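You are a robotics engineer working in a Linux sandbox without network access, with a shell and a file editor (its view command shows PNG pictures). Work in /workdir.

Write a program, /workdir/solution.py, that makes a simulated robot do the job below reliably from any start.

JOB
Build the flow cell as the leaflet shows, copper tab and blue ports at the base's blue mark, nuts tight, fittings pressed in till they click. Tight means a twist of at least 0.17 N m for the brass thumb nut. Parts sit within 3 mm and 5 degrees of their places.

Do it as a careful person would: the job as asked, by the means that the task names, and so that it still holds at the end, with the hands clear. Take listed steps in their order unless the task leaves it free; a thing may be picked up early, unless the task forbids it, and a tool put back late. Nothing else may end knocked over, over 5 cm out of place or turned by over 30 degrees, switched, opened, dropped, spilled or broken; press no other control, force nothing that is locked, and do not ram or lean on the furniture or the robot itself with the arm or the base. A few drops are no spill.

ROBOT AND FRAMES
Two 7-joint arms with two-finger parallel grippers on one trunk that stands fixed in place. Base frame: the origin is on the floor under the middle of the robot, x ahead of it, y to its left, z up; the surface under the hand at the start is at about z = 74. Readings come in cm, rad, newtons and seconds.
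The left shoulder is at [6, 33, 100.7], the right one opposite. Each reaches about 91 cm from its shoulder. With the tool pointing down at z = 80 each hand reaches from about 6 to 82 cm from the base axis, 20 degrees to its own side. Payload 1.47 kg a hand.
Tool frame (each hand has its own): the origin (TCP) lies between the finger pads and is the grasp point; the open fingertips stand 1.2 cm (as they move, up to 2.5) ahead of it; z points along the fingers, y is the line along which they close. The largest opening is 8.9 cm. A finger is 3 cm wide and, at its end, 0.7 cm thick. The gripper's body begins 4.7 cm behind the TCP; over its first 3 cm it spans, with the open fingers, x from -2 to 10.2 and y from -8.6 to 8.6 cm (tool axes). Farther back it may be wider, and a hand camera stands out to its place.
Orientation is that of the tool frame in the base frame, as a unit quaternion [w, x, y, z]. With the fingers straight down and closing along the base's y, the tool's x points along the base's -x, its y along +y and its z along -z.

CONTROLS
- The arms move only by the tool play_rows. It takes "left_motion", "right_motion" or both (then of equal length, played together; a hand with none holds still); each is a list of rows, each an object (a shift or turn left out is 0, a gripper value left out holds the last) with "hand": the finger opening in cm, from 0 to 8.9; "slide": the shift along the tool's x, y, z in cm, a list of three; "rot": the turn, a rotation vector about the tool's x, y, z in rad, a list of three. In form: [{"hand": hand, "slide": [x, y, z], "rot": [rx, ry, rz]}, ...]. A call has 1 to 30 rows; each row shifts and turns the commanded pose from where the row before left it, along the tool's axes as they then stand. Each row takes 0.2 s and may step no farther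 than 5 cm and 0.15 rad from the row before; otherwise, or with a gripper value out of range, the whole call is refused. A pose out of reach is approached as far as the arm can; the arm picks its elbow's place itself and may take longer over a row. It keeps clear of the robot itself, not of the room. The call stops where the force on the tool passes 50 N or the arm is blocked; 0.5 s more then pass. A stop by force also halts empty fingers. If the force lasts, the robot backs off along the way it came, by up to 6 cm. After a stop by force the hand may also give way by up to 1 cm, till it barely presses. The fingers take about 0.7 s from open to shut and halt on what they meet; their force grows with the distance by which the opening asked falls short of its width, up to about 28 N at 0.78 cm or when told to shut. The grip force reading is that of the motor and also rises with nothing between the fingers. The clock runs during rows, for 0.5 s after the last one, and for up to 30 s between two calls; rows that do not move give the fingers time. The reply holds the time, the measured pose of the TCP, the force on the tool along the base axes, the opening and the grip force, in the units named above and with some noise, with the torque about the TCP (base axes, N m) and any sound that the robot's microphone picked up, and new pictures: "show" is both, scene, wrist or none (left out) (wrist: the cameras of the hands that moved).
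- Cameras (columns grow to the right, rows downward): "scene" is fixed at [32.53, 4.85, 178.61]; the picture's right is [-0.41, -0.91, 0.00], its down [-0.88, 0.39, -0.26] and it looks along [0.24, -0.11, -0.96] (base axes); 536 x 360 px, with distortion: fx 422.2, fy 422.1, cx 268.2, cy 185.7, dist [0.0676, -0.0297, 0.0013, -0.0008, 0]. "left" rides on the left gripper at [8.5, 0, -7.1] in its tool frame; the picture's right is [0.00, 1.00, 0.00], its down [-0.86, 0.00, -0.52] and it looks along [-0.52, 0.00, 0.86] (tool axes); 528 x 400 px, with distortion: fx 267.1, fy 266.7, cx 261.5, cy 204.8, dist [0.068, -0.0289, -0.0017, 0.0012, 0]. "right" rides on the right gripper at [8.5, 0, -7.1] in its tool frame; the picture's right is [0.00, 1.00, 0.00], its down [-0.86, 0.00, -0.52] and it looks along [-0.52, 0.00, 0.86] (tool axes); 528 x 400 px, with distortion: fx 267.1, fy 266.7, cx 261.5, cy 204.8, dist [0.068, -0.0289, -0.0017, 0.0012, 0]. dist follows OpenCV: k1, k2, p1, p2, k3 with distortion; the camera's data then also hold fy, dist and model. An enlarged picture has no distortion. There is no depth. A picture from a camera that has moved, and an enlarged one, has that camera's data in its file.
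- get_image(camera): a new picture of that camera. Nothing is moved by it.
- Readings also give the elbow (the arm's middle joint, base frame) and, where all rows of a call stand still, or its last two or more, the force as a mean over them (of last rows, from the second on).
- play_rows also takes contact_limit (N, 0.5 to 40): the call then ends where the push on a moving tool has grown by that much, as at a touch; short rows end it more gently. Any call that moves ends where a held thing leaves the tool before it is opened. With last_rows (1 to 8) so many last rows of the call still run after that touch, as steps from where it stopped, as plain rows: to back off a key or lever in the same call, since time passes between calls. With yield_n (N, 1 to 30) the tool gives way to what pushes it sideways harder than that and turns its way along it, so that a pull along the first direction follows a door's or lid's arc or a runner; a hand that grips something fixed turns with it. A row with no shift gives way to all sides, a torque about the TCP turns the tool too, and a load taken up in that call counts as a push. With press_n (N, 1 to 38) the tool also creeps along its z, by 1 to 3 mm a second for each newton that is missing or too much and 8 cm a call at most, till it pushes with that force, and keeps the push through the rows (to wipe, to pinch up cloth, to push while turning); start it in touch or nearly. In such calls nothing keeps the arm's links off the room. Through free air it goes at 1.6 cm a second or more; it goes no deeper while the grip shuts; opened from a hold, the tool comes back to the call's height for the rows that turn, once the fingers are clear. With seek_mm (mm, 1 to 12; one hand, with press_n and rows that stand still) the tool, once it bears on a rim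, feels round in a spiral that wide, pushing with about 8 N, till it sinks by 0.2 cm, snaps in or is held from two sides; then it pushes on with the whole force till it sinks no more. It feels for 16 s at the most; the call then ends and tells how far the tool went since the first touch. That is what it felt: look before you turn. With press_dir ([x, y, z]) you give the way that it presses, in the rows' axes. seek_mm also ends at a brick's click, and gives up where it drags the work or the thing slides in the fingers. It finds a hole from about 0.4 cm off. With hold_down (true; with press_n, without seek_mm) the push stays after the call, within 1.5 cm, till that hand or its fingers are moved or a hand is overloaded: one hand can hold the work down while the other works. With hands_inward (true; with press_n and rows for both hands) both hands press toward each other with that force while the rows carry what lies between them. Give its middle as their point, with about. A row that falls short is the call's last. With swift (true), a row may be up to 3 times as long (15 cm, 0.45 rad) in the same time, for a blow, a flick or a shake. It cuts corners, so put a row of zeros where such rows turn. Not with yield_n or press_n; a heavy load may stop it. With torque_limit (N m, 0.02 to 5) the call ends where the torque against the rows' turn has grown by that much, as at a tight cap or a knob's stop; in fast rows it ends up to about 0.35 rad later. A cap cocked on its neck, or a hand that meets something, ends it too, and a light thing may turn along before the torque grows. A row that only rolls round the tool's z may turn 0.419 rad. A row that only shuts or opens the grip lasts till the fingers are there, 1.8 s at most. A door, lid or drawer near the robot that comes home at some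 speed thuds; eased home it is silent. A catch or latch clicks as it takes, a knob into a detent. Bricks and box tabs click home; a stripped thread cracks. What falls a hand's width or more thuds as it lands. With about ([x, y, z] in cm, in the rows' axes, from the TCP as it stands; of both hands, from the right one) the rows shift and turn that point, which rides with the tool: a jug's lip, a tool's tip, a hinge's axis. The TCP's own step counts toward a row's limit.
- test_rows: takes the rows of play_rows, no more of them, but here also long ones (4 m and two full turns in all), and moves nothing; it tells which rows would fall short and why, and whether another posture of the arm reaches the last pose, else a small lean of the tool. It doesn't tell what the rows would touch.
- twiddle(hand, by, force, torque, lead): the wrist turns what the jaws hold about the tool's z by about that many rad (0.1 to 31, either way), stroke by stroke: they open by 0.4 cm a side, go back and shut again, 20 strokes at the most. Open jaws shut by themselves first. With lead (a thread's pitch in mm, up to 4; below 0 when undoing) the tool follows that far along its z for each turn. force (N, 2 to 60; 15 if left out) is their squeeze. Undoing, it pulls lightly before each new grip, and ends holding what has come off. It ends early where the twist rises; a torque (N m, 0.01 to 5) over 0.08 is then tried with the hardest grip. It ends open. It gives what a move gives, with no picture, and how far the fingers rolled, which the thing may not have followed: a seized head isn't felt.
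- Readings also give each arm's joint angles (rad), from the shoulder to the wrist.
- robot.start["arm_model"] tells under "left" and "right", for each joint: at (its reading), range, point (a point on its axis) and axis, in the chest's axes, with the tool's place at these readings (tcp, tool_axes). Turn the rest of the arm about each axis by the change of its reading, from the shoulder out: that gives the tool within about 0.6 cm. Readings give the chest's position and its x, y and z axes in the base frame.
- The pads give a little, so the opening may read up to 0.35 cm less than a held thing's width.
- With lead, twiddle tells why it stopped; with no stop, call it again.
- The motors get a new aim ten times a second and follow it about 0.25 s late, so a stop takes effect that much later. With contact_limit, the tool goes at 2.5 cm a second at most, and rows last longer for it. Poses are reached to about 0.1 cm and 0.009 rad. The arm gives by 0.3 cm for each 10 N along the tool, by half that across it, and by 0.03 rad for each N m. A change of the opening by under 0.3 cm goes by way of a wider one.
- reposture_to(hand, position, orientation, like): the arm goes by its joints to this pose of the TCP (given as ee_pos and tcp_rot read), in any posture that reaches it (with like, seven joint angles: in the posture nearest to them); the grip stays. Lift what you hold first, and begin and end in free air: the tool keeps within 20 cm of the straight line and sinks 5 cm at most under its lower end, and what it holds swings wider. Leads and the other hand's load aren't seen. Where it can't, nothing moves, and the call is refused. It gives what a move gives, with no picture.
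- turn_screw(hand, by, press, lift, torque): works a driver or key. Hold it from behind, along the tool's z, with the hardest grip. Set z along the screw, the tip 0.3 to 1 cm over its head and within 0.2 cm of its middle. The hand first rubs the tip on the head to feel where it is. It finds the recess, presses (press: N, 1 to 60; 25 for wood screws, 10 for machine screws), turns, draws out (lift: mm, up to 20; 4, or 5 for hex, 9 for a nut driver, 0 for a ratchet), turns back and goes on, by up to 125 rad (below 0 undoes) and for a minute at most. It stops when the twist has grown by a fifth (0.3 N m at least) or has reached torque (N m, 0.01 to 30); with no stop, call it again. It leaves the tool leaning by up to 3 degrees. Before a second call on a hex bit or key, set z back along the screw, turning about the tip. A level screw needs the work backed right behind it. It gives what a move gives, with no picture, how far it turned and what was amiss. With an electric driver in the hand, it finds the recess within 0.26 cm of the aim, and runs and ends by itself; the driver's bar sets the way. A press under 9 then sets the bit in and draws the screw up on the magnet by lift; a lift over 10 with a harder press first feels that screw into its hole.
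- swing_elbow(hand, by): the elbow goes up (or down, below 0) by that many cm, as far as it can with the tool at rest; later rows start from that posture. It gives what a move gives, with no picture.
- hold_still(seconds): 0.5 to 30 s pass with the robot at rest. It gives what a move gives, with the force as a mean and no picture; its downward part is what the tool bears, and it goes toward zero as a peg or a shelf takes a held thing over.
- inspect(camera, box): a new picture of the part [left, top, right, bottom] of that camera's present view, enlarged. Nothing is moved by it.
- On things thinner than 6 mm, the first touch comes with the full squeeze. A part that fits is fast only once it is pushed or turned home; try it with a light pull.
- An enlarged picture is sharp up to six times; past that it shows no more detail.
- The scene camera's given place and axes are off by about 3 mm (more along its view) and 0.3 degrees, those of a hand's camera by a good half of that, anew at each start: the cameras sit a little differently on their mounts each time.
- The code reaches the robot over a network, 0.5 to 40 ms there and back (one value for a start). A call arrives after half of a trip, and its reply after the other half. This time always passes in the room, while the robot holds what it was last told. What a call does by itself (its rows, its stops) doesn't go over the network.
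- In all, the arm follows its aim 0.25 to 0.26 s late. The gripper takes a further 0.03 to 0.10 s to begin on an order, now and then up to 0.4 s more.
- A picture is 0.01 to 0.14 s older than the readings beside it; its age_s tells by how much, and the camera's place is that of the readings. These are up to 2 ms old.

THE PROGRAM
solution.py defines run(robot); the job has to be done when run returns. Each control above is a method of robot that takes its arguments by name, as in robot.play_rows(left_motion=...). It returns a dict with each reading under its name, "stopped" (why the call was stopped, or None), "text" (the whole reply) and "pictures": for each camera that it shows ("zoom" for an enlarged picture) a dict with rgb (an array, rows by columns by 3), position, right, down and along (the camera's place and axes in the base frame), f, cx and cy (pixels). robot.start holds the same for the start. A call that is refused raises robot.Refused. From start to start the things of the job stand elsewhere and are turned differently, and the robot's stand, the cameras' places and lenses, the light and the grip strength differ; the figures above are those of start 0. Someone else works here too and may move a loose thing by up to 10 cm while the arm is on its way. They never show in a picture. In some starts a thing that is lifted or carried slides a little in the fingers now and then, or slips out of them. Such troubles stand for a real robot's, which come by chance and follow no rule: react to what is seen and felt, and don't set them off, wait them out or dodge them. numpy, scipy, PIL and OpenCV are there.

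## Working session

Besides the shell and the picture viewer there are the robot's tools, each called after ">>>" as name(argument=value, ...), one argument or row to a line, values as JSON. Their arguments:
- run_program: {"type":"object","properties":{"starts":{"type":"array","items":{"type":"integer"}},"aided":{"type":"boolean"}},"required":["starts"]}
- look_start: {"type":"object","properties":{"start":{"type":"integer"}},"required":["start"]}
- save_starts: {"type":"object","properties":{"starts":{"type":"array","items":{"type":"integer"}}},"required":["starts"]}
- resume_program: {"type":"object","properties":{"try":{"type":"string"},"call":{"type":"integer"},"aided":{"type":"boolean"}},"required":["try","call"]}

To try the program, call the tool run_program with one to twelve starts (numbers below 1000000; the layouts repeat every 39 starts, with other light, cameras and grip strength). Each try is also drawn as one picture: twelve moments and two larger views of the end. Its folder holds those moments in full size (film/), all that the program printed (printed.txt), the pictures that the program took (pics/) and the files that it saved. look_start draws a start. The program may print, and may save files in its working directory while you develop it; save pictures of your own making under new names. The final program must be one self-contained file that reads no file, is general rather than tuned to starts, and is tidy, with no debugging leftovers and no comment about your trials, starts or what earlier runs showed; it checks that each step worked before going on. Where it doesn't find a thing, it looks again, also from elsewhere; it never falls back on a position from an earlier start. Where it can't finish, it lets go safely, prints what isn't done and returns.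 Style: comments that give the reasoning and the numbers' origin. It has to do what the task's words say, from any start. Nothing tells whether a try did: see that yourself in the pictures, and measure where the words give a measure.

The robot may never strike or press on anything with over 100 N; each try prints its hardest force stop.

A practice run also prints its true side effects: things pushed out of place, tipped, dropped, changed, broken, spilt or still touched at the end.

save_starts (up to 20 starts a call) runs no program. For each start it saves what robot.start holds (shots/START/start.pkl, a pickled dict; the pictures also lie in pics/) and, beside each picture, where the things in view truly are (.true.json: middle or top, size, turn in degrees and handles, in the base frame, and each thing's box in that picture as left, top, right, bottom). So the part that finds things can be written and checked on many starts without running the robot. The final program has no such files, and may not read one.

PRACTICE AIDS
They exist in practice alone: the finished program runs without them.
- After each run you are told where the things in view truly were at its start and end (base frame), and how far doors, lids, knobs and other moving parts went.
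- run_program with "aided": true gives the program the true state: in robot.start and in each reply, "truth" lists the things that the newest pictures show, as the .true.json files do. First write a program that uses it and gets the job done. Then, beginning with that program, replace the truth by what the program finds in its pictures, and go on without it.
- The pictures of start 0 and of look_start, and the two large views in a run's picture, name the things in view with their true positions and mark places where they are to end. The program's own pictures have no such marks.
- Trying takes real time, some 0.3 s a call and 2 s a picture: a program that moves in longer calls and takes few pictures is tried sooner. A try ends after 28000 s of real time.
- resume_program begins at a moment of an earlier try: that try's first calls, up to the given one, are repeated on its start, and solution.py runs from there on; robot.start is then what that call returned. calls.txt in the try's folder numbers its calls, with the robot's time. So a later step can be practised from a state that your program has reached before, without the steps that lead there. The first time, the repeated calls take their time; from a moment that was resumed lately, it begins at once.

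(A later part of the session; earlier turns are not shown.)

View /workdir/pics/ends_031.png

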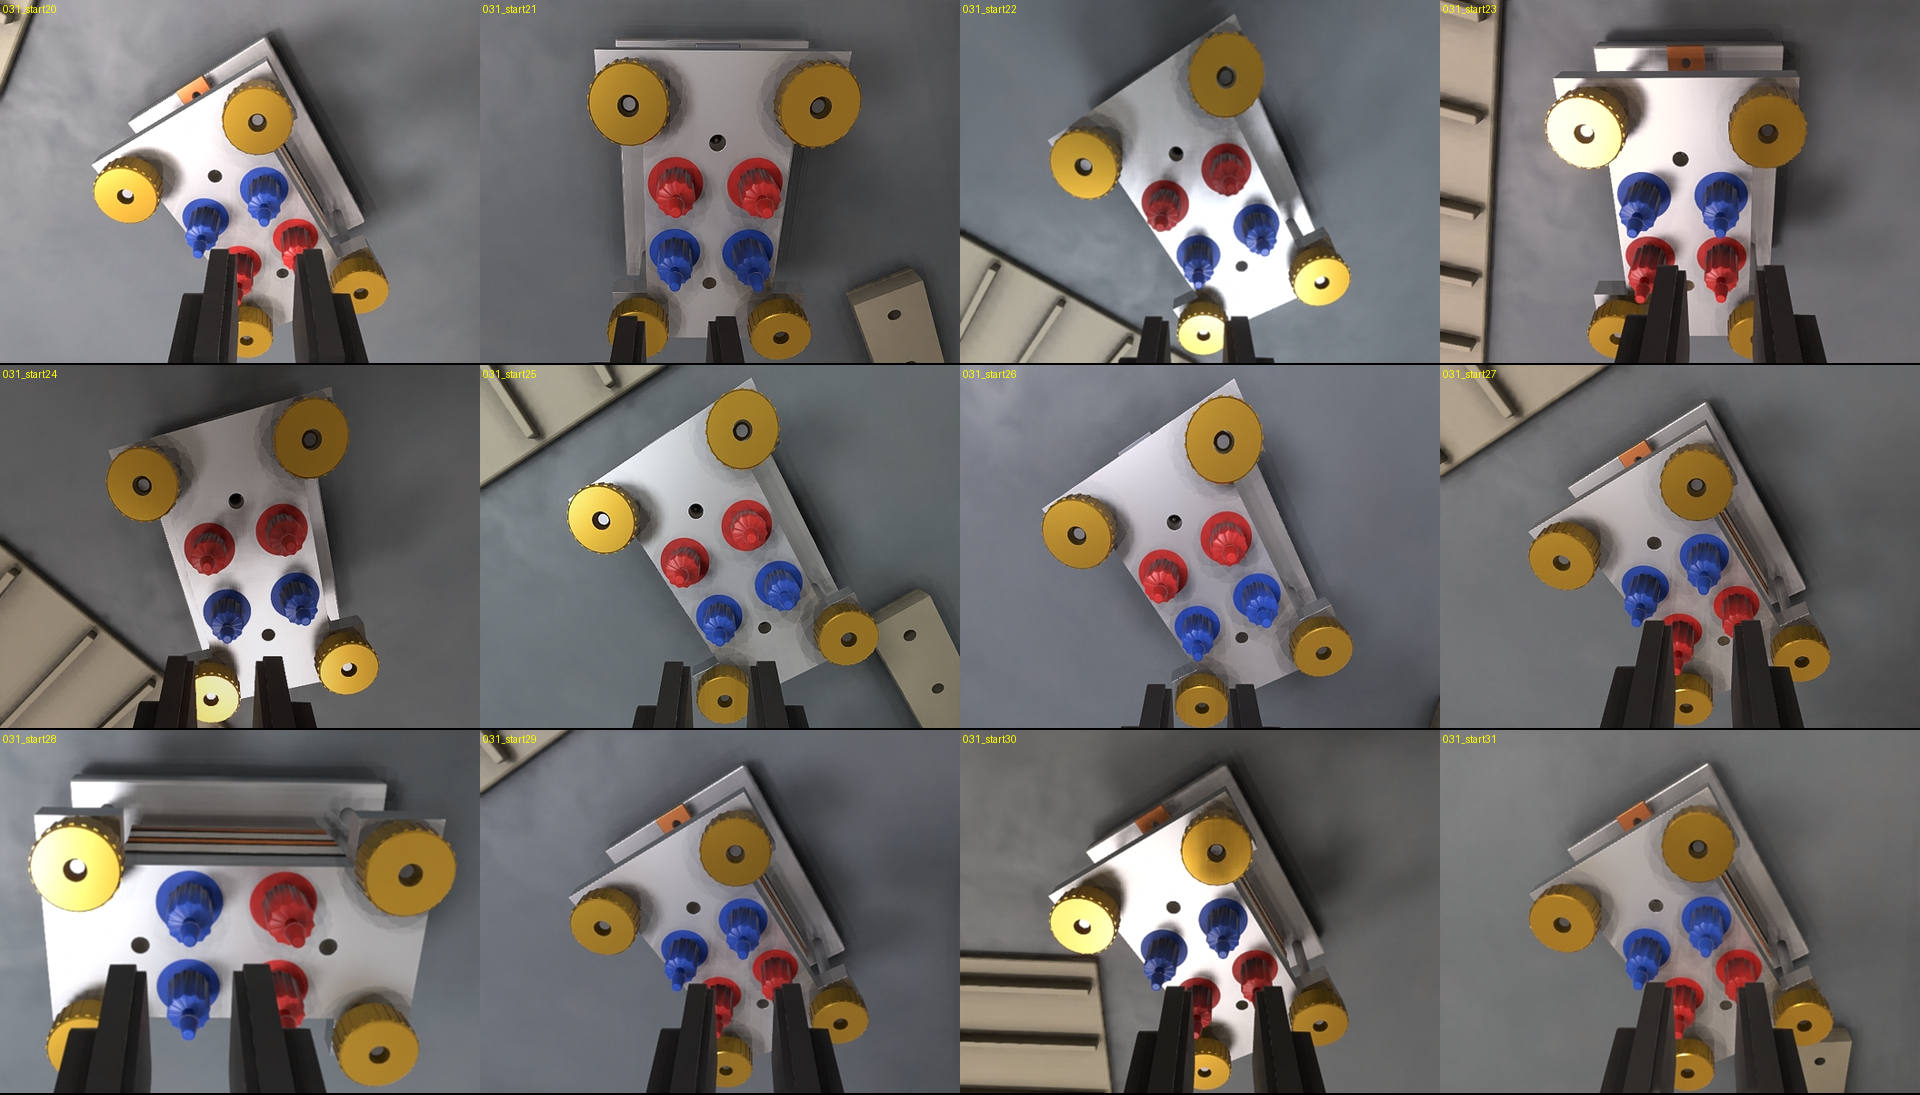

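```bash
cd /workdir; cp -r src src_031; cp solution.py src_031/solution_031.py.txt; cat src/p5_arm.py
```

```text
# ---------------------------------------------------------------------------------------------
# An arm: where it can go without touching anything, and its moves
# ---------------------------------------------------------------------------------------------

CAMERA = pose(8.5, 0, -7.1)  # the hand camera in the tool frame: its right, down and forward
CAMERA[:3, :3] = np.array([[0, 1, 0], [-0.8561, 0, -0.5168], [-0.5168, 0, 0.8561]]).T
FOCAL, CENTRE, PICTURE = 267.0, np.array([262, 203]), np.array([528, 400])
TRAVEL = 90.0  # at this height of the TCP a held fitting passes 2 cm over the finished cell


def tool(yaw, pitch=0.0):
    """Fingers down with the camera on the side that yaw points to.  A positive pitch tips the
    fingers toward that side too, which brings the camera up and the wrist back."""
    return pose(yaw=yaw) @ step(turn=(np.pi, 0, 0)) @ step(turn=(0, pitch, 0))


@functools.lru_cache(maxsize=None)
def hand_points(opening):
    """Points on the fingers, and points on the gripper's body, the camera and its cable box."""
    body = Shape().block((0, 0, -5.1), (4.2, 10.2, 2.0)).block((0, 0, -10.5), (7.6, 10.2, 8.8))
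    body.block((7.0, 0, -8.0), (6.6, 2.8, 4.2)).block((-4.6, 0, -10.3), (3.4, 3.2, 5.8))
    return box_points(finger_shape(opening).blocks, 0.45), box_points(body.blocks, 1.0)


class Chain:
    """An arm's joints, as robot.start describes them."""

    def __init__(self, start, name):
        model, chest = start['arm_model'][name], pose(*start['chest position'])
        chest[:3, :3] = np.transpose(start['chest axes'])
        self.rest, self.limits = np.array(model['at']), np.array(model['range'])
        self.points = place(chest, model['point'])
        self.axes = model['axis'] @ chest[:3, :3].T / np.linalg.norm(model['axis'], axis=1)[:, None]
        self.tool = pose(*model['tcp'])
        self.tool[:3, :3] = Rotation.from_matrix(np.transpose(model['tool_axes'])).as_matrix()
        self.tool, self.side = chest @ self.tool, 1 if name == 'left' else -1

    def forward(self, angles):
        """The tool's pose, and each joint's place and axis."""
        T, points, axes = np.eye(4), np.zeros((7, 3)), np.zeros((7, 3))
        for i, (point, axis) in enumerate(zip(self.points, self.axes)):
            points[i], axes[i] = T[:3, :3] @ point + T[:3, 3], T[:3, :3] @ axis
            T[:3, :3] = cv2.Rodrigues(axes[i] * (angles[i] - self.rest[i]))[0] @ T[:3, :3]
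            T[:3, 3] = points[i] - T[:3, :3] @ point
        return T @ self.tool, points, axes

    def solve(self, T, swivel):
        """Joint angles for a tool pose with the elbow up and joint 3 given, or None."""
        wrist = place(T, (0, 0, -24.7)) - self.points[0]
        if np.linalg.norm(wrist) > 76:
            return None
        bend = np.interp(np.linalg.norm(wrist), [20, 60, 74], [2.8, 1.4, 0.6])
        angles = np.array([-self.side * np.arctan2(wrist[1], wrist[0]), 1.5 - 0.8 * bend, swivel, bend, 0, 1.2, 0])
        for turn in range(30):
            S, points, axes = self.forward(angles)
            if turn == 0:
                roll = S[:3, :3].T @ T[:3, :3]
                angles[6] = np.arctan2(roll[1, 0] - roll[0, 1], roll[0, 0] + roll[1, 1])
                continue
            miss = np.r_[T[:3, 3] - S[:3, 3], 30 * cv2.Rodrigues(T[:3, :3] @ S[:3, :3].T)[0][:, 0]]
            if miss @ miss < 1e-3:
                break
            J = np.r_[np.cross(axes, S[:3, 3] - points).T, 30 * axes.T] * [1, 1, 0, 1, 1, 1, 1]
            change = J.T @ np.linalg.solve(J @ J.T + 2 * np.eye(6), miss)
            angles += change * min(1, 0.4 / np.abs(change).max())
            angles[3] = max(angles[3], 0.5)  # at about 0.4 the arm is stretched straight
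        else:
            return None
        angles[6] = wrap(angles[6])
        return angles if self.allows(angles) else None

    def allows(self, angles):
        """Near a straight elbow or wrist, small moves of the tool need large turns of the joints."""
        spare = np.minimum(angles - self.limits[:, 0], self.limits[:, 1] - angles)
        return spare[:6].min() > 0.25 and spare[6] > 0.15 and angles[3] > 0.7 and abs(angles[5]) > 0.25

    def balls(self, angles):
        """Centres and radii of balls that cover the arm (sized in pictures from the other hand)."""
        T, P, A = self.forward(angles)
        forearm = [P[4] + self.side * reach * A[4] for reach in (12, 20, 28)]  # axes are mirrored
        across = [P[3] + side * A[3] for side in (-7, -2, 2)] + [P[4] + side * A[5] for side in (-4.5, 1)]
        centres = [(P[1] + P[2]) / 2, P[2], *forearm, forearm[2] - 7 * A[3], forearm[0] - 4 * A[5],
                   *across, P[6], place(T, (0, 0, -23))]
        return np.array(centres), 5.5

    def gap(self, angles, blocks):
        centres, radius = self.balls(angles)
        return min(distances(centres, blocks, 12.0).min(), centres[:, 2].min() - TABLE) - radius


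def hand_gap(T, opening, blocks):
    """The least gap between the hand and anything else; the body gets 0.5 cm more."""
    fingers, body = (place(T, points) for points in hand_points(round(opening, 1)))
    return min(distances(fingers, blocks).min(), distances(body, blocks).min() - 0.5,
               body[:, 2].min() - TABLE - 0.5)


def overhang(T, opening):
    """How far the fingers would reach into the bench."""
    return max(0.0, TABLE - place(T, hand_points(round(opening, 1))[0])[:, 2].min())


def drawn_back(T, by):
    """A tool pose moved as nearly upward as the fingers can slide off what lies between them."""
    return step(by * unit(UP - T[2, 1] * T[:3, 1])) @ T


def opening_for(width, letting_go=False):
    """The least opening that allows for the errors of a picture, or that frees a thing."""
    return width + (0.8 if not letting_go else 1.0 if width > 2 else 0.45)


REST = {'right': pose(36, -28, 102) @ tool(0), 'left': pose(25, 42, 105) @ tool(-30 * DEG)}


class Arm:
    """The moves of one arm.  Through free air it goes by its joints along a checked way; near
    things it goes in straight lines, which it keeps to about 0.03 cm when it may yield."""

    def __init__(self, robot, name, last_seen):
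        self.robot, self.name, self.rest, self.last_seen = robot, name, REST[name], last_seen
        # While one arm works, the other hand waits at its place of rest; a box covers it to the wrist.
        waiting = REST['left' if name == 'right' else 'right']
        self.other_hand = Shape().block((2, 0, -14), (20, 18, 32)).blocks_at(waiting)
        self.chain, self.mount = Chain(robot.start, name), np.eye(4)
        self.load, self.span = None, 0.0  # what the fingers hold, posed in the tool frame; its width
        self.sounds = []
        self.read(robot.start)

    def read(self, reply):
        w, x, y, z = reply[self.name + '_tcp_rot']
        self.T = pose(*reply[self.name + '_ee_pos'])
        self.T[:3, :3] = Rotation.from_quat([x, y, z, w]).as_matrix()
        self.angles = np.array(reply[self.name + '_joint angles'])
        self.opening, self.stopped = reply[self.name + '_width'], reply['stopped']
        self.text = reply['text']
        for line in self.text.splitlines():
            self.sounds += re.findall('snap|click|pop', line) if line.startswith('heard') else []
        if self.load and (self.opening < self.span - 0.5 or 'left the tool' in self.text):
            lost, self.load = self.held(), None
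            self.last_seen[lost.kind] = lost.T
            raise Trouble(f'the {lost.kind.name} is no longer in the {self.name} hand')

    def held(self):
        return Thing(self.load.kind, self.T @ self.load.T)

    def call(self, control, **arguments):
        try:
            self.read(getattr(self.robot, control)(**arguments))
        except self.robot.Refused as refusal:
            raise Refusal(f'{control} was refused: {refusal}') from refusal

    def play(self, rows, **options):
        self.call('play_rows', **{self.name + '_motion': rows}, **options)

    def grip(self, opening):
        self.play([{'hand': float(np.clip(opening, 0, 8.9))}])

    def pinch(self, width, name):
        """Shuts far enough for the full squeeze; what is left to shut shows if the thing is lost."""
        self.span = width
        self.grip(width - 0.8)
        if abs(self.opening - width) > 0.35:
            raise Trouble(f'the fingers closed to {self.opening} cm on the {name}')

    def release(self):
        width, self.load, self.span = max(self.span, self.opening), None, 0.0
        self.grip(opening_for(width, letting_go=True))
        self.slide(drawn_back(self.T, 3), pace=0.5)
        self.rise()

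    def slide(self, T, pace=1.6, guard=None, give=10):
        """Goes straight to a pose, by pace cm a row.  With a guard (N) it ends at a touch, and
        tells whether there was one."""
        way = difference(self.T, T)
        count = int(max(np.linalg.norm(way[:3]) / pace, np.linalg.norm(way[3:]) / 0.08)) + 1
        rows = [{'slide': (way[:3] @ step(turn=way[3:] * i / count)[:3, :3] / count).tolist(),
                 'rot': (way[3:] / count).tolist()} for i in range(count)]
        for first in range(0, count, 30):
            self.play(rows[first:first + 30], yield_n=give, **({'contact_limit': guard} if guard else {}))
            if self.stopped and not guard:
                raise Trouble(f'the {self.name} arm was stopped: {self.stopped}')
            if self.stopped:
                return True
        return False

    def sink(self, z, pace, guard=10, give=2):
        """Goes straight down to a height, or until it bears, and gives way easily to the sides."""
        return self.slide(at_height(self.T, z), pace, guard, give)

    def press(self, force, **options):
        self.play([{}] * 6, press_n=force, press_dir=(-self.T[2, :3]).tolist(), **options)

    def rise(self, z=TRAVEL):
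        if self.load:  # one that is held by its end hangs lower
            z += max(0, self.T[2, 3] - box_points(self.held().blocks(), 1.0)[:, 2].min() - 5)
        if self.T[2, 3] < z - 0.5:
            self.slide(at_height(self.T, z))

    def posture(self, poses, blocks):
        """Joint angles for the first pose, in a posture that keeps off the room in all of them."""
        for swivel in (0, -0.3, 0.3, -0.6, 0.6, -1.0, 1.0):
            found = []
            for T in poses:
                angles = self.chain.solve(T, swivel)
                if angles is None or self.chain.gap(angles, blocks + self.other_hand) < 2.5:
                    break
                found.append(angles)
            else:
                if np.ptp(found, axis=0).max() < 1.0:
                    return found[0]
        return None

    def way(self, goal, blocks):
        """The postures by which the joints can go to another one, clear of everything: none
        where the direct way is free, else two on a way that bows out; None if there is no way."""
        load = box_points(self.load.blocks(), 1.0) if self.load else np.zeros((1, 3))

        def gap(angles):
            T = self.chain.forward(angles)[0]
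            carried = place(T, load)
            return min(self.chain.gap(angles, blocks) - 0.5, hand_gap(T, self.opening, blocks),
                       T[2, 3] - TABLE - 12, distances(carried, blocks).min(), carried[:, 2].min() - TABLE - 3)

        start, random = self.angles, np.random.default_rng(0)
        least = min(1.0, gap(start) - 0.2, gap(goal) - 0.2)
        for spread in np.linspace(0, 0.4, 200):
            bow = spread * random.normal(size=7)
            between = [start + share * (goal - start) + bow for share in (0.1, 0.9) if spread]
            stops = [start, *between, goal]
            if all(self.chain.allows(angles) for angles in between) and all(
                    gap(angles) > least for a, b in zip(stops, stops[1:])
                    for angles in np.linspace(a, b, int(np.abs(b - a).max() / 0.06) + 2)):
                return between
        return None

    def travel(self, T, angles, blocks):
        """Goes to a pose and posture, and tells whether there was a free way."""
        self.rise()
        between = self.way(angles, blocks)
        if between is None:
            return False
        for like in between:
            self.reposture(self.chain.forward(like)[0], like)
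        self.reposture(T, angles)
        return True

    def reposture(self, T, angles, halvings=3):
        """One leg of a way.  Where the robot refuses it as a whole, it is gone in halves."""
        x, y, z, w = Rotation.from_matrix(T[:3, :3]).as_quat().tolist()
        try:
            self.call('reposture_to', hand=self.name, position=T[:3, 3].tolist(),
                      orientation=[w, x, y, z], like=angles.tolist())
        except Refusal:
            if not halvings:
                raise
            middle = (self.angles + angles) / 2
            self.reposture(self.chain.forward(middle)[0], middle, halvings - 1)
            self.reposture(T, angles, halvings - 1)
        if self.stopped:
            raise Trouble(f'the {self.name} arm was stopped: {self.stopped}')

    def go(self, poses, blocks):
        """Goes to the first of some poses that it has room for, and tells whether there was one."""
        for T in poses:
            angles = self.posture([T], blocks) if hand_gap(T, self.opening, blocks) > 1.5 else None
            if angles is not None and self.travel(T, angles, blocks):
                return True
        return False

    def picture(self, box):
        reply = self.robot.inspect(camera=self.name, box=[int(edge) for edge in box])
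        return View(reply['pictures']['zoom'], self.mount, finger_shape(self.opening).blocks_at(self.T))

    def look(self, points):
        """An enlarged picture that holds these points, as far as the camera sees them."""
        X = place(inverse(self.T @ CAMERA @ self.mount), points)
        pixels = np.clip(CENTRE + FOCAL * X[:, :2] / np.maximum(X[:, 2:], 1), 0, PICTURE)
        size = PICTURE * np.clip(((np.ptp(pixels, axis=0) + 16) / PICTURE).max(), 1 / 6, 1)
        corner = np.clip((pixels.min(axis=0) + pixels.max(axis=0) - size) / 2, 0, PICTURE - size)
        return self.picture([*corner, *(corner + size)])
```

```bash
cd /workdir; cat src/p2_vision.py; sed -n 1,110p src/p3_finding.py
```

```text
# ---------------------------------------------------------------------------------------------
# Pictures and the fitting of shapes to them
# ---------------------------------------------------------------------------------------------

def sample(image, pixels):
    """Bilinear values of an image at an array of (column, row) pairs; 0 outside."""
    count = np.size(pixels) // 2
    grid = np.zeros((count // 256 + 1, 256, 2), np.float32)  # remap takes no longer side than 32767
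    grid.reshape(-1, 2)[:count] = np.reshape(pixels, (-1, 2))
    values = cv2.remap(image, grid, None, cv2.INTER_LINEAR).reshape(-1, *image.shape[2:])
    return values[:count].reshape(np.shape(pixels)[:-1] + image.shape[2:])


def edge_field(image):
    """The squared colour gradient as a vector of doubled angle, so that polarity drops out."""
    gx = cv2.Sobel(image, cv2.CV_32F, 1, 0, scale=1 / 8)
    gy = cv2.Sobel(image, cv2.CV_32F, 0, 1, scale=1 / 8)
    return np.dstack([(gx * gx - gy * gy).mean(axis=2), (2 * gx * gy).mean(axis=2)])


def is_hidden(points, eye, blocks):
    """Which points have a block between them and the eye."""
    hidden = np.zeros(len(points), bool)
    for B, half, rounded in blocks:
        # Shrunk a little, so that a block does not hide its own edges.
        half = half - 0.04 - 0.3 * rounded * np.array([1, 1, 0])
        start = (points - B[:3, 3]) @ B[:3, :3]
        ray = (eye - points) @ B[:3, :3] + 1e-9
        a, b = (-half - start) / ray, (half - start) / ray
        enter, leave = np.minimum(a, b).max(axis=1), np.maximum(a, b).min(axis=1)
        hidden |= (enter < leave) & (leave > 0) & (enter < 1)
    return hidden


class View:
    """An enlarged (and hence undistorted) picture of a hand camera."""

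    def __init__(self, picture, mount, hand_blocks):
        self.rgb = cv2.GaussianBlur(picture['rgb'].astype(np.float32), (0, 0), 0.7)
        self.field = edge_field(self.rgb)
        self.f, self.centre = picture['f'], np.array([picture['cx'], picture['cy']])
        self.size = np.array(self.rgb.shape[1::-1])
        self.given = pose(*picture['position'])
        self.given[:3, :3] = np.array([picture[k] for k in ('right', 'down', 'along')]).T
        self.hand_blocks = hand_blocks
        self.set_mount(mount)

    def set_mount(self, mount):
        """mount: how the camera really sits, relative to the pose that comes with the picture."""
        self.T = self.given @ mount
        self.eye = self.T[:3, 3]

    def local(self, points):
        return (np.asarray(points, float) - self.eye) @ self.T[:3, :3]

    def pixels(self, points):
        X = self.local(points)
        return self.centre + self.f * X[..., :2] / np.maximum(X[..., 2:], 1e-3)

    def rays(self, pixels):
        xy = (np.asarray(pixels, float) - self.centre) / self.f
        return np.concatenate([xy, np.ones_like(xy[..., :1])], axis=-1) @ self.T[:3, :3].T

    def on_level(self, pixels, z):
        """Where the rays through some pixels meet the level z."""
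        rays = self.rays(pixels)
        return self.eye + rays * (z - self.eye[2]) / rays[..., 2:]

    def frames(self, points, margin=3):
        pixels = self.pixels(points)
        return ((pixels >= margin) & (pixels < self.size - margin)).all(axis=-1)

    def shows(self, points, blocks=()):
        points = np.atleast_2d(points)
        return self.frames(points) & ~is_hidden(points, self.eye, self.hand_blocks + list(blocks))

    def colour(self, points, blocks=()):
        """The median colour at those points that are in view, or None."""
        points = points[self.shows(points, blocks)]
        return np.median(sample(self.rgb, self.pixels(points)), axis=0) if len(points) else None


class Probe:
    """The edge strength along the normals of a shape's visible edges, in one picture, and how far
    each edge moves along its normal when the shape or the camera moves."""

    def __init__(self, view, shape, T, blocks, spread):
        points, along = shape.seen_from(place(inverse(T), view.eye))
        keep = view.shows(place(T, points), shape.blocks_at(T) + list(blocks))
        self.count = int(keep.sum())
        if not self.count:
            return
        points, along = points[keep], along[keep] @ T[:3, :3].T
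        world = place(T, points)
        pixels = view.pixels(world)
        normal = (view.pixels(world + 0.01 * along) - pixels) @ [[0, 1], [-1, 0]]
        normal /= np.linalg.norm(normal, axis=1, keepdims=True) + 1e-9
        X = view.local(world)
        self.scale = view.f / X[:, 2]  # pixels per cm
        slope = self.scale[:, None] * np.c_[normal, -(normal * X[:, :2]).sum(axis=1) / X[:, 2]]
        own = slope @ view.T[:3, :3].T @ T[:3, :3]
        self.by_pose = np.c_[own, np.cross(points, own)]
        self.by_mount = -np.c_[slope, np.cross(X, slope)]
        self.blur = np.linalg.norm(self.by_pose @ spread, axis=1).mean()
        reach = int(min(2.5 * self.blur + 4, 150))
        self.offsets = np.arange(-reach, reach + 1.0)
        field = sample(view.field, pixels[:, None] + self.offsets[:, None] * normal[:, None])
        doubled = np.c_[normal[:, 0] ** 2 - normal[:, 1] ** 2, 2 * normal.prod(axis=1)]
        strength = np.sqrt(np.maximum((field * doubled[:, None]).sum(axis=2), 0))
        before, here, after = strength[:, :-2], strength[:, 1:-1], strength[:, 2:]
        self.offsets = self.offsets[1:-1]
        # Grain makes gradients of up to about 1 level a pixel; from 5 on an edge counts in full.
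        self.peaks = np.where((here > before) & (here >= after), np.clip((here - 1) / 4, 0, 1), 0)
        self.exact = self.offsets + 0.5 * (after - before) / np.maximum(2 * here - before - after, 1e-6)

    def reward(self, moves):
        """How well the edges would be met after each of these changes of the pose."""
        width = 0.25 * self.blur + 0.7
        kernel = -0.5 * (np.arange(-int(3 * width), int(3 * width) + 1) / width) ** 2
        near = np.exp(ndimage.grey_dilation(np.log(self.peaks + 1e-6), structure=kernel[None]))
        index = np.rint(self.by_pose @ moves.T - self.offsets[0]).astype(int)
        return np.take_along_axis(near, np.clip(index, 0, near.shape[1] - 1), axis=1).sum(axis=0)

    def matches(self):
        """Each edge's distance to the picture's edge that goes with it, and the trust in that."""
        width = np.maximum(0.035 * self.scale, 1.0)[:, None]
        trust = self.peaks * np.exp(-0.5 * (self.exact / width) ** 2)
        best = trust.argmax(axis=1)[:, None]
        return [np.take_along_axis(a, best, axis=1)[:, 0] for a in (self.exact, trust)]


def level_spread(shift, turn):
    """The uncertainty of a pose that is known to be level at a known height."""
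    return np.array([shift, shift, 0, 0, 0, turn])


def probes_of(views, shape, T, blocks, spread=np.zeros((6, 6))):
    probes = [Probe(view, shape, T, blocks, spread) for view in views]
    return [probe for probe in probes if probe.count >= 8]


def fit(views, shape, T, spread, blocks=(), axes=None):
    """The pose near T at which a shape's edges best meet those in the pictures, and the share of
    its visible edges that is found there.  spread: how far T may be off, as three shifts and
    three turns in its own axes, or in those of the pose axes.  blocks: what else may hide it."""
    draws = np.r_[np.zeros((1, 6)), np.random.default_rng(0).normal(size=(1500, 6))] * np.sign(spread)
    spread = np.kron(np.eye(2), np.eye(3) if axes is None else T[:3, :3].T @ axes[:3, :3]) * spread
    moved = np.zeros(6)  # in units of the spread
    for shrink in 0.5 ** np.arange(6):  # a random search that narrows round by round
        probes = probes_of(views, shape, T, blocks, shrink * spread)
        if not probes:
            return T, 0.0
        reward = sum(p.reward(shrink * draws @ spread.T) for p in probes) / sum(p.count for p in probes)
        best = shrink * draws[np.argmax(reward - 0.003 * ((moved + shrink * draws) ** 2).sum(axis=1))]
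        T, moved = T @ step(*np.split(spread @ best, 2)), moved + best
        if max(p.blur for p in probes) < 1.5:
            break
    for _ in range(3):  # least squares for the last fraction of a pixel
        probes = probes_of(views, shape, T, blocks)
        if not probes:
            return T, 0.0
        miss, trust = map(np.concatenate, zip(*(p.matches() for p in probes)))
        J = np.concatenate([p.by_pose for p in probes]) @ spread
        # Neighbouring samples share their errors, so about ten of them count as one.
        best = np.linalg.solve(J.T @ (J * trust[:, None]) + 10 * np.eye(6), J.T @ (miss * trust) - 10 * moved)
        T, moved = T @ step(*np.split(spread @ best, 2)), moved + best
    return T, float(trust.mean())


def evidence(views, shape, T, blocks=()):
    """The share of a shape's visible edges that the pictures show at just this pose."""
    trust = [probe.matches()[1] for probe in probes_of(views, shape, T, blocks)]
    return float(np.concatenate(trust).mean()) if trust else 0.0


def fit_mount(views, shape, T, mount):
    """Fits a level thing's pose and the camera's mount together, from views of several sides."""
    # Each view alone tells where the thing seems to be; the mount has to explain the differences.
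    seeming = [fit([view], shape, T, [0.25, 0.25, 0.15, 0, 0, 0.02])[0] for view in views]
    prior = np.r_[level_spread(1.0, 0.1), [0.15] * 3, [0.003] * 3]
    moved = np.r_[np.zeros(6), difference(np.eye(4), mount)]
    for turn in range(5):
        rows, misses, trusts = [], [], []
        for view, S in zip(views, seeming):
            at = S if turn == 0 else T
            for probe in probes_of([view], shape, at, ()):
                miss, trust = probe.matches()
                rows.append(np.c_[probe.by_pose, probe.by_mount] * prior)
                misses.append(miss + probe.by_pose @ difference(T, at))
                trusts.append(trust)
        J, miss, trust = map(np.concatenate, (rows, misses, trusts))
        change = prior * np.linalg.solve(J.T @ (J * trust[:, None]) + 10 * np.eye(12),
                                         J.T @ (miss * trust) - 10 * moved / (prior + 1e-9))
        moved += change
        T, mount = T @ step(change[:3], change[3:6]), mount @ step(change[6:9], change[9:])
        for view in views:
            view.set_mount(mount)
    return T, mount, float(trust.mean())


class TopView:
    """The edges of several pictures, laid over each other on one level and seen from above.
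    What lies on that level adds up; what lies above or below it is smeared out."""

    def __init__(self, views, z, region, cell):
        self.corner, self.z, self.cell = np.array(region[::2], float), z, cell
        x, y = np.meshgrid(np.arange(*region[:2], cell), np.arange(*region[2:], cell))
        grid = np.dstack([x, y, np.full_like(x, z)])
        total, count = np.zeros(x.shape, complex), np.zeros(x.shape)
        for view in views:
            valid = view.frames(grid, margin=4)
            field = edge_field(sample(view.rgb, view.pixels(grid))) @ [1, 1j]
            total += valid * field / (np.abs(field) + 4.0 ** 2)  # saturates from 4 levels a cell
            count += valid
        self.shape = x.shape
        self.padded = [fft.next_fast_len(n + 160) for n in x.shape]
        self.spectrum = fft.fft2((total / np.maximum(count, 1)).astype(np.complex64), self.padded)

    def search(self, edges, yaws, least, apart_by):
        """Poses (best first) at which these edges meet the pictures' with a score over least."""
        best, best_yaw = np.full(self.shape, -1.0), np.zeros(self.shape)
        for yaw in yaws:
            R = pose(yaw=yaw)[:2, :2]
            cells = np.rint(edges[:, 0, :2] @ R.T / self.cell).astype(int)
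            template = np.zeros(self.padded, np.complex64)
            np.add.at(template, (cells[:, 1], cells[:, 0]), -(edges[:, 1, :2] @ R.T @ [1, 1j]) ** 2)
            score = fft.ifft2(self.spectrum * fft.fft2(template).conj()).real / len(edges)
            score = score[:self.shape[0], :self.shape[1]]
            best_yaw[score > best] = yaw
            best = np.maximum(best, score)
        peaks = (best > least) & (best == ndimage.maximum_filter(best, int(2 * apart_by / self.cell)))
        found = sorted(zip(best[peaks], *np.nonzero(peaks)), reverse=True)
        return [(pose(*(self.corner + self.cell * np.array([col, row])), self.z, best_yaw[row, col]), score)
                for score, row, col in found]


# ---------------------------------------------------------------------------------------------
# Finding the things
# ---------------------------------------------------------------------------------------------

WORK_AREA = (27, 98, -62, 31)  # the bench from its front edge to the leaflet, wall to yellow tape


def blocks_of(things):
    return [block for thing in things for block in thing.blocks()]


def patch(x, y, z, size=(0.3, 0.3, 0)):
    """A small grid of points at which to take a colour."""
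    return np.array([x, y, z]) + np.array(list(itertools.product((-1, 0, 1), repeat=3))) * size


def is_coloured(rgb, name):
    """Colours are relative to the grey of the bench, so that light and colour cast drop out.
    Each bound lies about midway between what the coloured parts and the grey ones measure."""
    r, g, b = np.moveaxis(rgb, -1, 0)
    if name == 'red':
        return (r > 1.6 * g) & (r > 1.6 * b) & (g < 1.25 * b) & (r > 0.25)
    if name == 'blue':
        return (b > 1.6 * r) & (b > 1.35 * g) & (b > 0.25)
    if name == 'brass':
        return (r > 2.0 * b) & (g > 1.5 * b) & (r > 0.25)
    return (r > 1.3 * b) & (r > 0.5)  # orange, even where it glares


def silhouette(view, blocks, corner, size, fine=3):
    """The share of each pixel of a part of the picture that some blocks would cover."""
    angles = (np.arange(12) + 0.5) * np.pi / 6
    around = np.c_[np.cos(angles), np.sin(angles)]
    image = np.zeros((size * fine, size * fine), np.uint8)
    for B, half, rounded in blocks:
        ring = np.sign(around) * (half[:2] - rounded) + rounded * around
        points = np.concatenate([np.c_[ring, np.full(12, z)] for z in (-half[2], half[2])])
        pixels = (view.pixels(place(B, points)) - corner + 0.5) * fine - 0.5
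        cv2.fillConvexPoly(image, cv2.convexHull(np.rint(pixels).astype(np.int32)), 255)
    return cv2.resize(image, (size, size), interpolation=cv2.INTER_AREA) / 255


def lying(kind, x, y, floor, yaw):
    """The pose of a round thing on its side, with the middle of its body over x, y."""
    return pose(x, y, floor + kind.width / 2, yaw) @ step(turn=(0, np.pi / 2, 0)) @ pose(z=-kind.middle)


class Finder:
    """Finds things in a set of pictures.  What it has found hides and excludes what it seeks next."""

    def __init__(self, views, grey, known=()):
        self.views, self.grey, self.known = views, grey, list(known)

    def colour(self, points):
        """Glare only adds light, so the darkest views show a thing's own colour best; among many,
        the very darkest may have the hand's shadow."""
        seen = [view.colour(points, blocks_of(self.known)) for view in self.views]
        seen = sorted((rgb / self.grey for rgb in seen if rgb is not None), key=sum)
        return seen[len(seen) // 5] if seen else np.ones(3)

    def is_taken(self, point):
        """Whether a point lies in or under something that is already known."""
        return is_hidden(patch(*point), point + 100 * UP, blocks_of(self.known)).any()

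    def keep(self, things, wanted):
        """Takes the best of these things, as many of each kind as are wanted and one a place."""
        kept, wanted = [], list(wanted)
        for thing in sorted(things, key=lambda thing: -thing.score):
            if thing.kind in wanted and not self.is_taken(thing.middle()):
                wanted.remove(thing.kind)
                kept.append(thing)
                self.known.append(thing)
        return kept

    def fitted(self, kind, T, spread, axes=None):
        return Thing(kind, *fit(self.views, kind.shape, T, spread, blocks_of(self.known), axes))

    def level_things(self, kind, foot, most, region=WORK_AREA):
        """Things with the outline of one kind that stand level, with their foot at a given height."""
        edges = kind.shape.edges
        edges = edges[(np.abs(edges[:, 0, 2] - kind.height - 0.2) < 0.25) & (edges[:, 2, 2] > 0)]
        size = np.linalg.norm(edges[:, 0, :2], axis=1).max()
        cell = max(0.14, size / 32)
        top = TopView(self.views, foot + kind.height, region, cell)
        tops = [T for T, _ in top.search(edges, np.arange(0, np.pi, 2 * cell / size), 0.33, size / 2)
                if not self.is_taken(T[:3, 3] - 0.15 * UP)]
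        things = [self.fitted(kind, raised(T, -kind.height), level_spread(0.25, 0.04)) for T in tops[:most]]
        return [thing for thing in things if thing.score > 0.4]

    def foot_lines(self, length, yaw, region):
        """Long straight edges on the bench, nearest first; the others lie on what stands there."""
        edges = Shape().rim([(0, -length / 2), (0, length / 2)], 0).edges
        top = TopView(self.views, TABLE + 0.2, region, 0.2)
        lines = top.search(edges, yaw + np.arange(-12, 12.1, 0.5) * DEG, 0.3, 0.3)
        lines = lines and top.search(edges, [heading(lines[0][0])], 0.7 * lines[0][1], 0.3)
        return sorted((T for T, _ in lines), key=lambda T: T[:2, 3] @ T[:2, 0])

    def wall(self):
        lines = self.foot_lines(30, -np.pi / 2, (30, 80, -72, -42))
        return [Thing(WALL, T @ pose(yaw=np.pi / 2)) for T in lines[:1]]

    def leaflet(self):
        # The foot line says little about where the board ends, so several places along it are tried.
        boards = [self.fitted(LEAFLET, T @ pose(y=along), [0.5, 3, 0.2, 0, 0.05, 0.01])
                  for T in self.foot_lines(42, 0, (70, 98, -50, 36))[:2] for along in (-12, -6, 0, 6, 12)]
        for board in boards:  # a board whose end is out of view has explained less
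            points = place(board.T, LEAFLET.shape.edges[:, 0])
            board.score *= np.any([view.frames(points) for view in self.views], axis=0).mean() ** 0.5
```

```bash
cd /workdir; sed -n 110,400p src/p3_finding.py; sed -n 185,375p src/p1_shapes.py
```

```text
            board.score *= np.any([view.frames(points) for view in self.views], axis=0).mean() ** 0.5
        return boards

    def apparatus(self):
        boxes = self.level_things(APPARATUS, TABLE, 8, (60, 100, 12, 48))
        for box in boxes:
            box.T = box.T @ pose(yaw=np.pi * (box.T[0, 0] < 0))
            # Other boxes in the row score up to 0.55; only the end one bears a bottle with a blue cap.
            box.score += 0.2 * is_coloured(self.colour(place(box.T, patch(0.7, -1.7, 17))), 'blue')
        return [box for box in boxes if box.score > 0.6 and box.T[0, 0] > 0.95]  # it faces the robot

    def rings(self, T):
        """How many ports have the right colour if the end plate lies like this."""
        return sum(is_coloured(self.colour(place(T, np.c_[circle(0.78, x, y), [1.4] * 16])), name)
                   for name, x, y in PORTS)

    def end_plates(self, foot):
        return [Thing(END_PLATE, T, thing.score) for thing in self.level_things(END_PLATE, foot, 4)
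                for T in (thing.T, thing.T @ pose(yaw=np.pi)) if self.rings(T) >= 2]

    def shown(self, corners, T):
        """How well the pictures show a rim on a thin plate's top."""
        return evidence(self.views, Shape().rim(corners, 0.3), T, blocks_of(self.known))

    def with_tab(self, kind, T):
        """T or its half turn, whichever puts the kind's tab where the pictures show one."""
        tab = rectangle(2.4, 1.6, -4.9 if kind is COPPER else 4.9)
        return max((T, T @ pose(yaw=np.pi)), key=lambda T: self.shown(tab, T))

    def sort_plate(self, T):
        """Tells the five sorts of plate apart by colour and window."""
        corners = [patch(x, y, 0.3) for x in (-2.9, 2.9) for y in (-1.5, 1.5)]
        rgb = self.colour(place(T, np.concatenate(corners)))
        window = self.shown(rectangle(*WINDOW), T) > 0.3
        if is_coloured(rgb, 'orange'):
            return MEMBRANE if window else COPPER
        # Level gaskets measure up to 0.6 of the bench's grey, the others 1.1 or more.
        return GASKET if rgb.mean() < 0.8 else FRAME if window else ANODE

    def plates(self, foot):
        found = []
        for thickness in (0.3, 0.8):  # a frame's top lies higher than that of the others
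            for blank in self.level_things(BLANK, foot + thickness - 0.3, 14):
                kind = self.sort_plate(blank.T)
                if kind.height == thickness:
                    T = self.with_tab(kind, blank.T) if kind in (COPPER, ANODE) else blank.T
                    found.append(self.fitted(kind, raised(T, 0.3 - thickness), level_spread(0.15, 0.02)))
        return [plate for plate in found if plate.score > 0.42]

    def is_dark(self, T):
        """Whether the top of a felt pad at this pose is as dark as it should be."""
        spots = [patch(x, y, 1.0) for x in (-1.2, 0, 1.2) for y in (-0.8, 0.8)]
        return max(self.colour(place(T, spot)).mean() for spot in spots) < 0.8

    def felts(self, foot):
        return [pad for pad in self.level_things(FELT, foot, 12) if self.is_dark(pad.T)]

    def floor_under(self, x, y):
        """The top of what a small thing would rest on at this place."""
        tops = [B[2, 3] + half[2] for B, half, _ in blocks_of(self.known)
                if (np.abs(place(inverse(B), (x, y, TABLE))[:2]) < half[:2]).all() and B[2, 3] < TABLE + 3]
        return max(tops, default=TABLE)

    def postures(self, kind, view, pixel):
        """The ways in which a round thing may stand and lie so that its middle shows at a pixel."""
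        floor = self.floor_under(*view.on_level(pixel, TABLE + 2)[:2])
        middle = kind.middle + 0.15 * (kind is not NUT)  # the barb draws the colour's middle up
        standing = pose(*view.on_level(pixel, floor + middle)[:2], floor)
        for holder in (thing for thing in self.known if thing.kind is HOLDER and kind is not NUT):
            foot = TABLE + HOLDER_TOP - BODY[0]
            T = pose(*view.on_level(pixel, foot + middle)[:2], foot)
            if min(apart(T, holder.T @ pose(x)) for x in HOLDER_HOLES) < 0.8:
                standing = T
        x, y, _ = view.on_level(pixel, floor + kind.width / 2)
        return standing, [lying(kind, x, y, floor, yaw) @ pose(z=kind.middle - middle)
                          for yaw in np.arange(18) * 20 * DEG]

    def overlap(self, kind, T, masks):
        """How well the coloured part of a round thing covers the patches of its colour."""
        blocks = [(T @ B, half, rounded) for B, half, rounded in kind.shape.blocks
                  if B[2, 3] > 0.6 or kind is NUT]  # a fitting's spigot is grey
        middle, shares = place(T, (0, 0, kind.middle)), []
        for view, mask in zip(self.views, masks):
            if view.shows(patch(*middle, (1, 1, 0)), blocks_of(self.known)).mean() > 0.85:
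                scale = view.f / view.local(middle)[2]
                size, centre = 2 * int(2.4 * scale) + 1, np.rint(view.pixels(middle))
                model = silhouette(view, blocks, centre - size // 2, size)
                near = cv2.dilate(model, np.ones((int(0.9 * scale) | 1,) * 2))  # not its neighbours
                seen = cv2.getRectSubPix(mask, (size, size), tuple(centre)) * near + 1e-6
                # Views disagree by a few mm, so the outlines are compared with their middles joined.
                shift = np.subtract(ndimage.center_of_mass(model), ndimage.center_of_mass(seen))
                seen = ndimage.shift(seen, shift, order=1)
                share = np.minimum(model, seen).sum() / np.maximum(model, seen).sum()
                shares.append(share * np.exp(-shift @ shift / scale ** 2))
        return np.mean(shares) if shares else 0.0

    def round_thing(self, kind, view, pixel, masks):
        """The posture that best explains a patch of colour, by its edges and its outline."""
        standing, on_side = self.postures(kind, view, pixel)
        on_side = max(on_side, key=lambda T: self.overlap(kind, T, masks))
        choices = [self.fitted(kind, standing, level_spread(0.2, 0)),
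                   self.fitted(kind, on_side, [0, 0.2, 0.2, 0.1, 0, 0])]
        for thing in choices:
            thing.score = np.sqrt(thing.score) * self.overlap(kind, thing.T, masks)
        return max(choices, key=lambda thing: thing.score)

    def is_hose(self, kind, point):
        """The hoses that lie before the apparatus end in plugs much like the fittings."""
        hoses = blocks_of(thing for thing in self.known if thing.kind is APPARATUS)
        return kind is not NUT and distances(point[None], hoses, 9.0)[0] < 3

    def round_things(self, kind):
        """Nuts or fittings, upright or on their side, found by their colour."""
        masks = [is_coloured(view.rgb / self.grey, kind.colour).astype(np.uint8) for view in self.views]
        solid = blocks_of(thing for thing in self.known if thing.kind not in (HOLDER, SLOT))
        found = []
        for view, mask in zip(self.views, masks):
            _, _, sizes, centres = cv2.connectedComponentsWithStats(mask)
            for area, pixel in zip(sizes[1:, cv2.CC_STAT_AREA], centres[1:]):
                point = view.on_level(pixel, TABLE + 1.2)
                area = area * (view.local(point)[2] / view.f / kind.width) ** 2
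                if 0.4 < area < 3.5 and point[1] < WORK_AREA[3] and view.shows(point, solid)[0]:
                    found.append(self.round_thing(kind, view, pixel, masks))
        return [thing for thing in found if thing.score > 0.38 and not self.is_hose(kind, thing.middle())]

    def again(self, thing, spread, axes=None):
        """A thing fitted anew near its last pose."""
        new = self.fitted(thing.kind, thing.T, spread, axes)
        if thing.kind in (COPPER, ANODE):
            new.T = self.with_tab(thing.kind, new.T)
        elif not thing.kind.period:  # a turn about its own axis means nothing
            new.T = new.T @ pose(yaw=-difference(thing.T, new.T)[5])
        return new

    def blue_mark(self, T):
        """How clearly the base's label shows with its blue patch at the -x end of this pose, or
        None if the side that would bear it is not seen."""
        blocks, contrasts = BASE.shape.blocks_at(T) + blocks_of(self.known), []
        for view in self.views:
            eye = place(inverse(T), view.eye)
            ends = [view.colour(place(T, patch(x, -4.22, 1.05, (0.5, 0, 0.15))), blocks) for x in (-4.7, 4.7)]
            if -4.2 - eye[1] > 0.25 * eye[2] and all(rgb is not None for rgb in ends):
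                blue, red = ((b - r) / (b + r + 0.05) for r, _, b in ends / self.grey)
                contrasts.append(min(blue, -red))
        return max(contrasts, default=None)
    for B, half, rounded in blocks:
        if np.linalg.norm(np.maximum(np.abs((middle - B[:3, 3]) @ B[:3, :3]) - half, 0)) < reach:
            out = np.abs((points - B[:3, 3]) @ B[:3, :3]) - half
            flat = out[:, :2] + rounded
            side = np.linalg.norm(np.maximum(flat, 0), axis=1) + np.minimum(flat.max(axis=1), 0) - rounded
            gap = np.hypot(np.maximum(side, 0), np.maximum(out[:, 2], 0))
            nearest = np.minimum(nearest, gap + np.minimum(np.maximum(side, out[:, 2]), 0))
    return nearest


PLATE, WINDOW, FELT_LENGTH = (7.4, 5.0), (4.2, 3.2), 4.0
PINS = [(-3.0, 0.0), (3.0, 0.0)]
RODS = [(-4.6, -3.0), (4.6, 3.0), (4.6, -3.0), (-4.6, 3.0)]  # crosswise, to clamp evenly
PORTS = [('red', 1.45, -1.5), ('red', 1.45, 1.5), ('blue', -1.45, -1.5), ('blue', -1.45, 1.5)]
BASE_TOP, PAD_TOP, PIN_TOP, ROD_TOP = 1.6, 2.0, 6.6, 8.3
BODY = (0.9, 2.4, 0.66)  # a fitting's knurled body: bottom, top, radius; the spigot is below it
HOLDER_TOP, HOLDER_HOLES = 1.6, (-6.75, -2.25, 2.25, 6.75)
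RAIL_TOP = 1.5


def plate_shape(thickness, window=False, tab=0):
    shape = Shape().slab(*PLATE, 0, thickness)
    for x, y in PINS:
        shape.hole(circle(0.31, x, y, 10), thickness)
    if window:
        shape.hole(rectangle(*WINDOW), thickness)
    if tab:
        shape.slab(2.4, 1.6, 0, thickness, x=tab * 4.9)
    return shape


def base_shape():
    shape = Shape().slab(12.0, 8.4, 0, BASE_TOP).slab(*PLATE, BASE_TOP, PAD_TOP)
    for x, y in RODS:
        shape.post(x, y, BASE_TOP, ROD_TOP, 0.3, corners=8)
    for x, y in PINS:
        shape.post(x, y, PAD_TOP, PIN_TOP - 0.4, 0.25, corners=4)
    return shape


def end_plate_shape():
    half = [(-6, -4.2), (-3.5, -4.2), (-3.5, -2.7), (3.5, -2.7), (3.5, -4.2), (6, -4.2)]
    corners = half + [(-x, -y) for x, y in half]
    shape = Shape().rim(corners, 1.4).rim(corners, 0, -1, 0.6).block((0, 0, 0.7), (12, 5.4, 1.4))
    for x in (-4.75, 4.75):
        shape.block((x, 0, 0.7), (2.5, 8.4, 1.4))
    for x, y in RODS:
        shape.hole(circle(0.37, x, y, 10), 1.4)
    for _, x, y in PORTS:
        shape.hole(circle(1.04, x, y), 1.4).hole(circle(0.525, x, y, 10), 1.4)
    return shape


def nut_shape():
    """A knurled head on a narrower collar; the thread takes only with the collar down."""
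    shape = Shape().post(0, 0, 0.55, 1.6, 1.23, corners=32).rim(circle(1.23, corners=24), 0.55, -1)
    shape.post(0, 0, 0, 0.55, 0.75, corners=4).rim(circle(0.75, corners=24), 0, -1)
    return shape.hole(circle(0.33, corners=24), 1.6).rim(circle(0.33, corners=24)[::-1], 0, -1)


def fitting_shape():
    bottom, top, radius = BODY
    shape = Shape().post(0, 0, bottom, top, radius).rim(circle(radius), bottom, -1)
    shape.post(0, 0, 0, bottom, 0.3, corners=4).rim(circle(0.3, corners=12), 0, -1)
    return shape.post(0, 0, 2.9, 3.6, 0.28, 0.17).block((0, 0, 2.65), (0.8, 0.8, 0.5), 0.4)


def holder_shape():
    shape = Shape().slab(17.0, 4.0, 0, HOLDER_TOP)
    for x in HOLDER_HOLES:
        shape.hole(circle(0.37, x, 0, 8), HOLDER_TOP)
    return shape


def slot_shape():
    """The piece of the ribbed board under one plate: two rails on a thin sheet."""
    shape = Shape().block((0, 0, 0.25), (10.4, 8.4, 0.5))
    for x in (-2.4, 2.4):
        shape.block((x, 0, RAIL_TOP / 2), (0.4, 8.4, RAIL_TOP))
    return shape


def leaflet_shape(lean=34 * DEG, width=42.0, height=33.0):
    """A board that leans back from its foot, which runs along y."""
    sheet = Shape().rim(rectangle(height, width, height / 2), 0, 1, 0.7)
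    sheet.block((height / 2, 0, -0.4), (height, width, 0.8))
    T = step(turn=(0, lean - np.pi / 2, 0))
    sheet.edges, sheet.blocks = sheet.edges @ T[:3, :3].T, sheet.blocks_at(T)
    return sheet


def apparatus_shape():
    """The row of boxes left of the parts board, known by its end box.  Bottles and tanks stand
    on it, and hoses lie before it."""
    shape = Shape().slab(10.3, 6.8, 1.3, 8.9).block((0, 36.6, 4.45), (10.3, 80, 8.9))
    shape.block((0.7, 0, 8.5), (3, 6.8, 17)).block((2, 44.5, 12), (14, 80, 24))
    return shape.block((-12, 36.6, 0.7), (34, 80, 1.4))


class Kind:
    """A sort of thing.  width: between the faces by which it is held; tips: how far over its foot
    the fingertips end then; period: the turn after which it is the same again (0 if round)."""

    def __init__(self, name, shape, height, width=None, tips=None, period=np.pi, middle=None, colour=None):
        self.name, self.shape, self.height, self.width, self.tips = name, shape, height, width, tips
        self.period, self.middle, self.colour = period, middle or height / 2, colour

    def face(self):
        """Points on the top that keep clear of its edges."""
        points = box_points(self.shape.blocks, 0.4)
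        points = points[points[:, 2] > self.height - 0.01]
        return points[np.linalg.norm(points[:, None] - self.shape.edges[:, 0], axis=-1).min(axis=1) > 0.36]

    def alike(self, T):
        """The poses that are as good as T."""
        turns = np.arange(0, 2 * np.pi - 1e-6, self.period or 15 * DEG)
        return [T @ pose(yaw=turn) for turn in turns]

    def grips(self):
        """All the ways to pinch it: the point midway between the pads, the line along which they
        close, and the width there."""
        if not self.period:
            yield UP * self.height / 2, UP, self.height
            for dz, turn in itertools.product((0, 0.4, -0.4), np.arange(6) * 30 * DEG):
                yield UP * (self.middle + dz), pose(yaw=turn)[:3, 1], self.width
            return
        for B, half, _ in self.shape.blocks:
            for axis in np.eye(3)[half < 4]:
                reach = np.maximum(half - 0.7, 0) * (1 - axis)
                for offset in itertools.product(*(np.linspace(-r, r, 1 + 2 * round(r / 2 + 0.3)) for r in reach)):
                    yield place(B, offset), axis, 2 * half @ axis


# The tips stay just clear of the base under the first plate, of the gasket round the felt, and
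# of the end plate under a nut; on a fitting they are high enough to open beside its neighbours.
BASE = Kind('base', base_shape(), BASE_TOP, period=2 * np.pi)
PIN_PAIR = Kind('pins', Shape(), 2.4, 6.5, 0.2)  # what stands out of the stack; the base is drawn by it
COPPER = Kind('copper cathode', plate_shape(0.3, tab=-1), 0.3, 5.0, -0.33, 2 * np.pi)
ANODE = Kind('titanium anode', plate_shape(0.3, tab=1), 0.3, 5.0, -0.33, 2 * np.pi)
GASKET = Kind('gasket', plate_shape(0.3, window=True), 0.3, 5.0, -0.33)
MEMBRANE = Kind('membrane', plate_shape(0.3, window=True), 0.3, 5.0, -0.33)
FRAME = Kind('flow frame', plate_shape(0.8, window=True), 0.8, 5.0, 0.05)
BLANK = Kind('plate', plate_shape(0.3), 0.3)  # what those five have in common
FELT = Kind('felt pad', Shape().slab(FELT_LENGTH, 3.0, 0, 1.0, spacing=0.15), 1.0, 3.0, 0.48)
END_PLATE = Kind('end plate', end_plate_shape(), 1.4, 5.4, 0.2, 2 * np.pi)
NUT = Kind('thumb nut', nut_shape(), 1.6, 2.45, 0.3, 0, 1.05, 'brass')
FITTINGS = {colour: Kind(colour + ' fitting', fitting_shape(), 3.6, 1.27, 1.8, 0, 1.65, colour)
            for colour in ('red', 'blue')}
HOLDER = Kind('fitting holder', holder_shape(), HOLDER_TOP)
SLOT = Kind('place on the parts board', slot_shape(), RAIL_TOP)
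LEAFLET = Kind('leaflet', leaflet_shape(), 0.0)
WALL = Kind('wall', Shape().block((0, -20, 40), (400, 40, 200)), 0.0)
APPARATUS = Kind('apparatus', apparatus_shape(), 8.9)
PLATES, SMALL = (COPPER, ANODE, GASKET, MEMBRANE, FRAME), (FELT, NUT, *FITTINGS.values())

# Steps 2 to 12 of the leaflet, each with the height of its foot over the base's foot.
LAYERS = [(COPPER, 2.0), (GASKET, 2.3), (FELT, 2.3), (FRAME, 2.6), (GASKET, 3.39),
          (MEMBRANE, 3.68), (GASKET, 3.98), (FRAME, 4.27), (GASKET, 5.06), (ANODE, 5.35),
          (END_PLATE, 5.63)]
CELL_TOP = LAYERS[-1][1] + END_PLATE.height
NUT_START = ROD_TOP - 0.7  # a nut sinks this far over its rod until the threads meet

# All the parts in their order, with the spots at which they are let go, in the base's frame.
PARTS = ([(kind, pose(z=foot)) for kind, foot in LAYERS] + [(NUT, pose(x, y, NUT_START)) for x, y in RODS]
         + [(FITTINGS[colour], pose(x, y, CELL_TOP - BODY[0])) for colour, x, y in PORTS])
LID = len(LAYERS) - 1  # the end plate's index there
NUTS, PLUGS = range(LID + 1, LID + 5), range(LID + 5, LID + 9)


class Thing:
    def __init__(self, kind, T, score=1.0):
        self.kind, self.T, self.score, self.fallen = kind, T, score, False

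    def blocks(self):
        return self.kind.shape.blocks_at(self.T)

    def middle(self):
        return place(self.T, (0, 0, self.kind.middle))


# ---------------------------------------------------------------------------------------------
# The gripper, in its tool frame (measured in pictures from the other hand's camera)
# ---------------------------------------------------------------------------------------------

def finger_tip(opening):
    """How far the fingertips stand ahead of the TCP."""
    return float(np.interp(opening, [0, 1.2, 2.5, 5, 7, 8.9], [2.45, 2.5, 2.5, 2.28, 1.87, 1.22]))


def finger_shape(opening):
```

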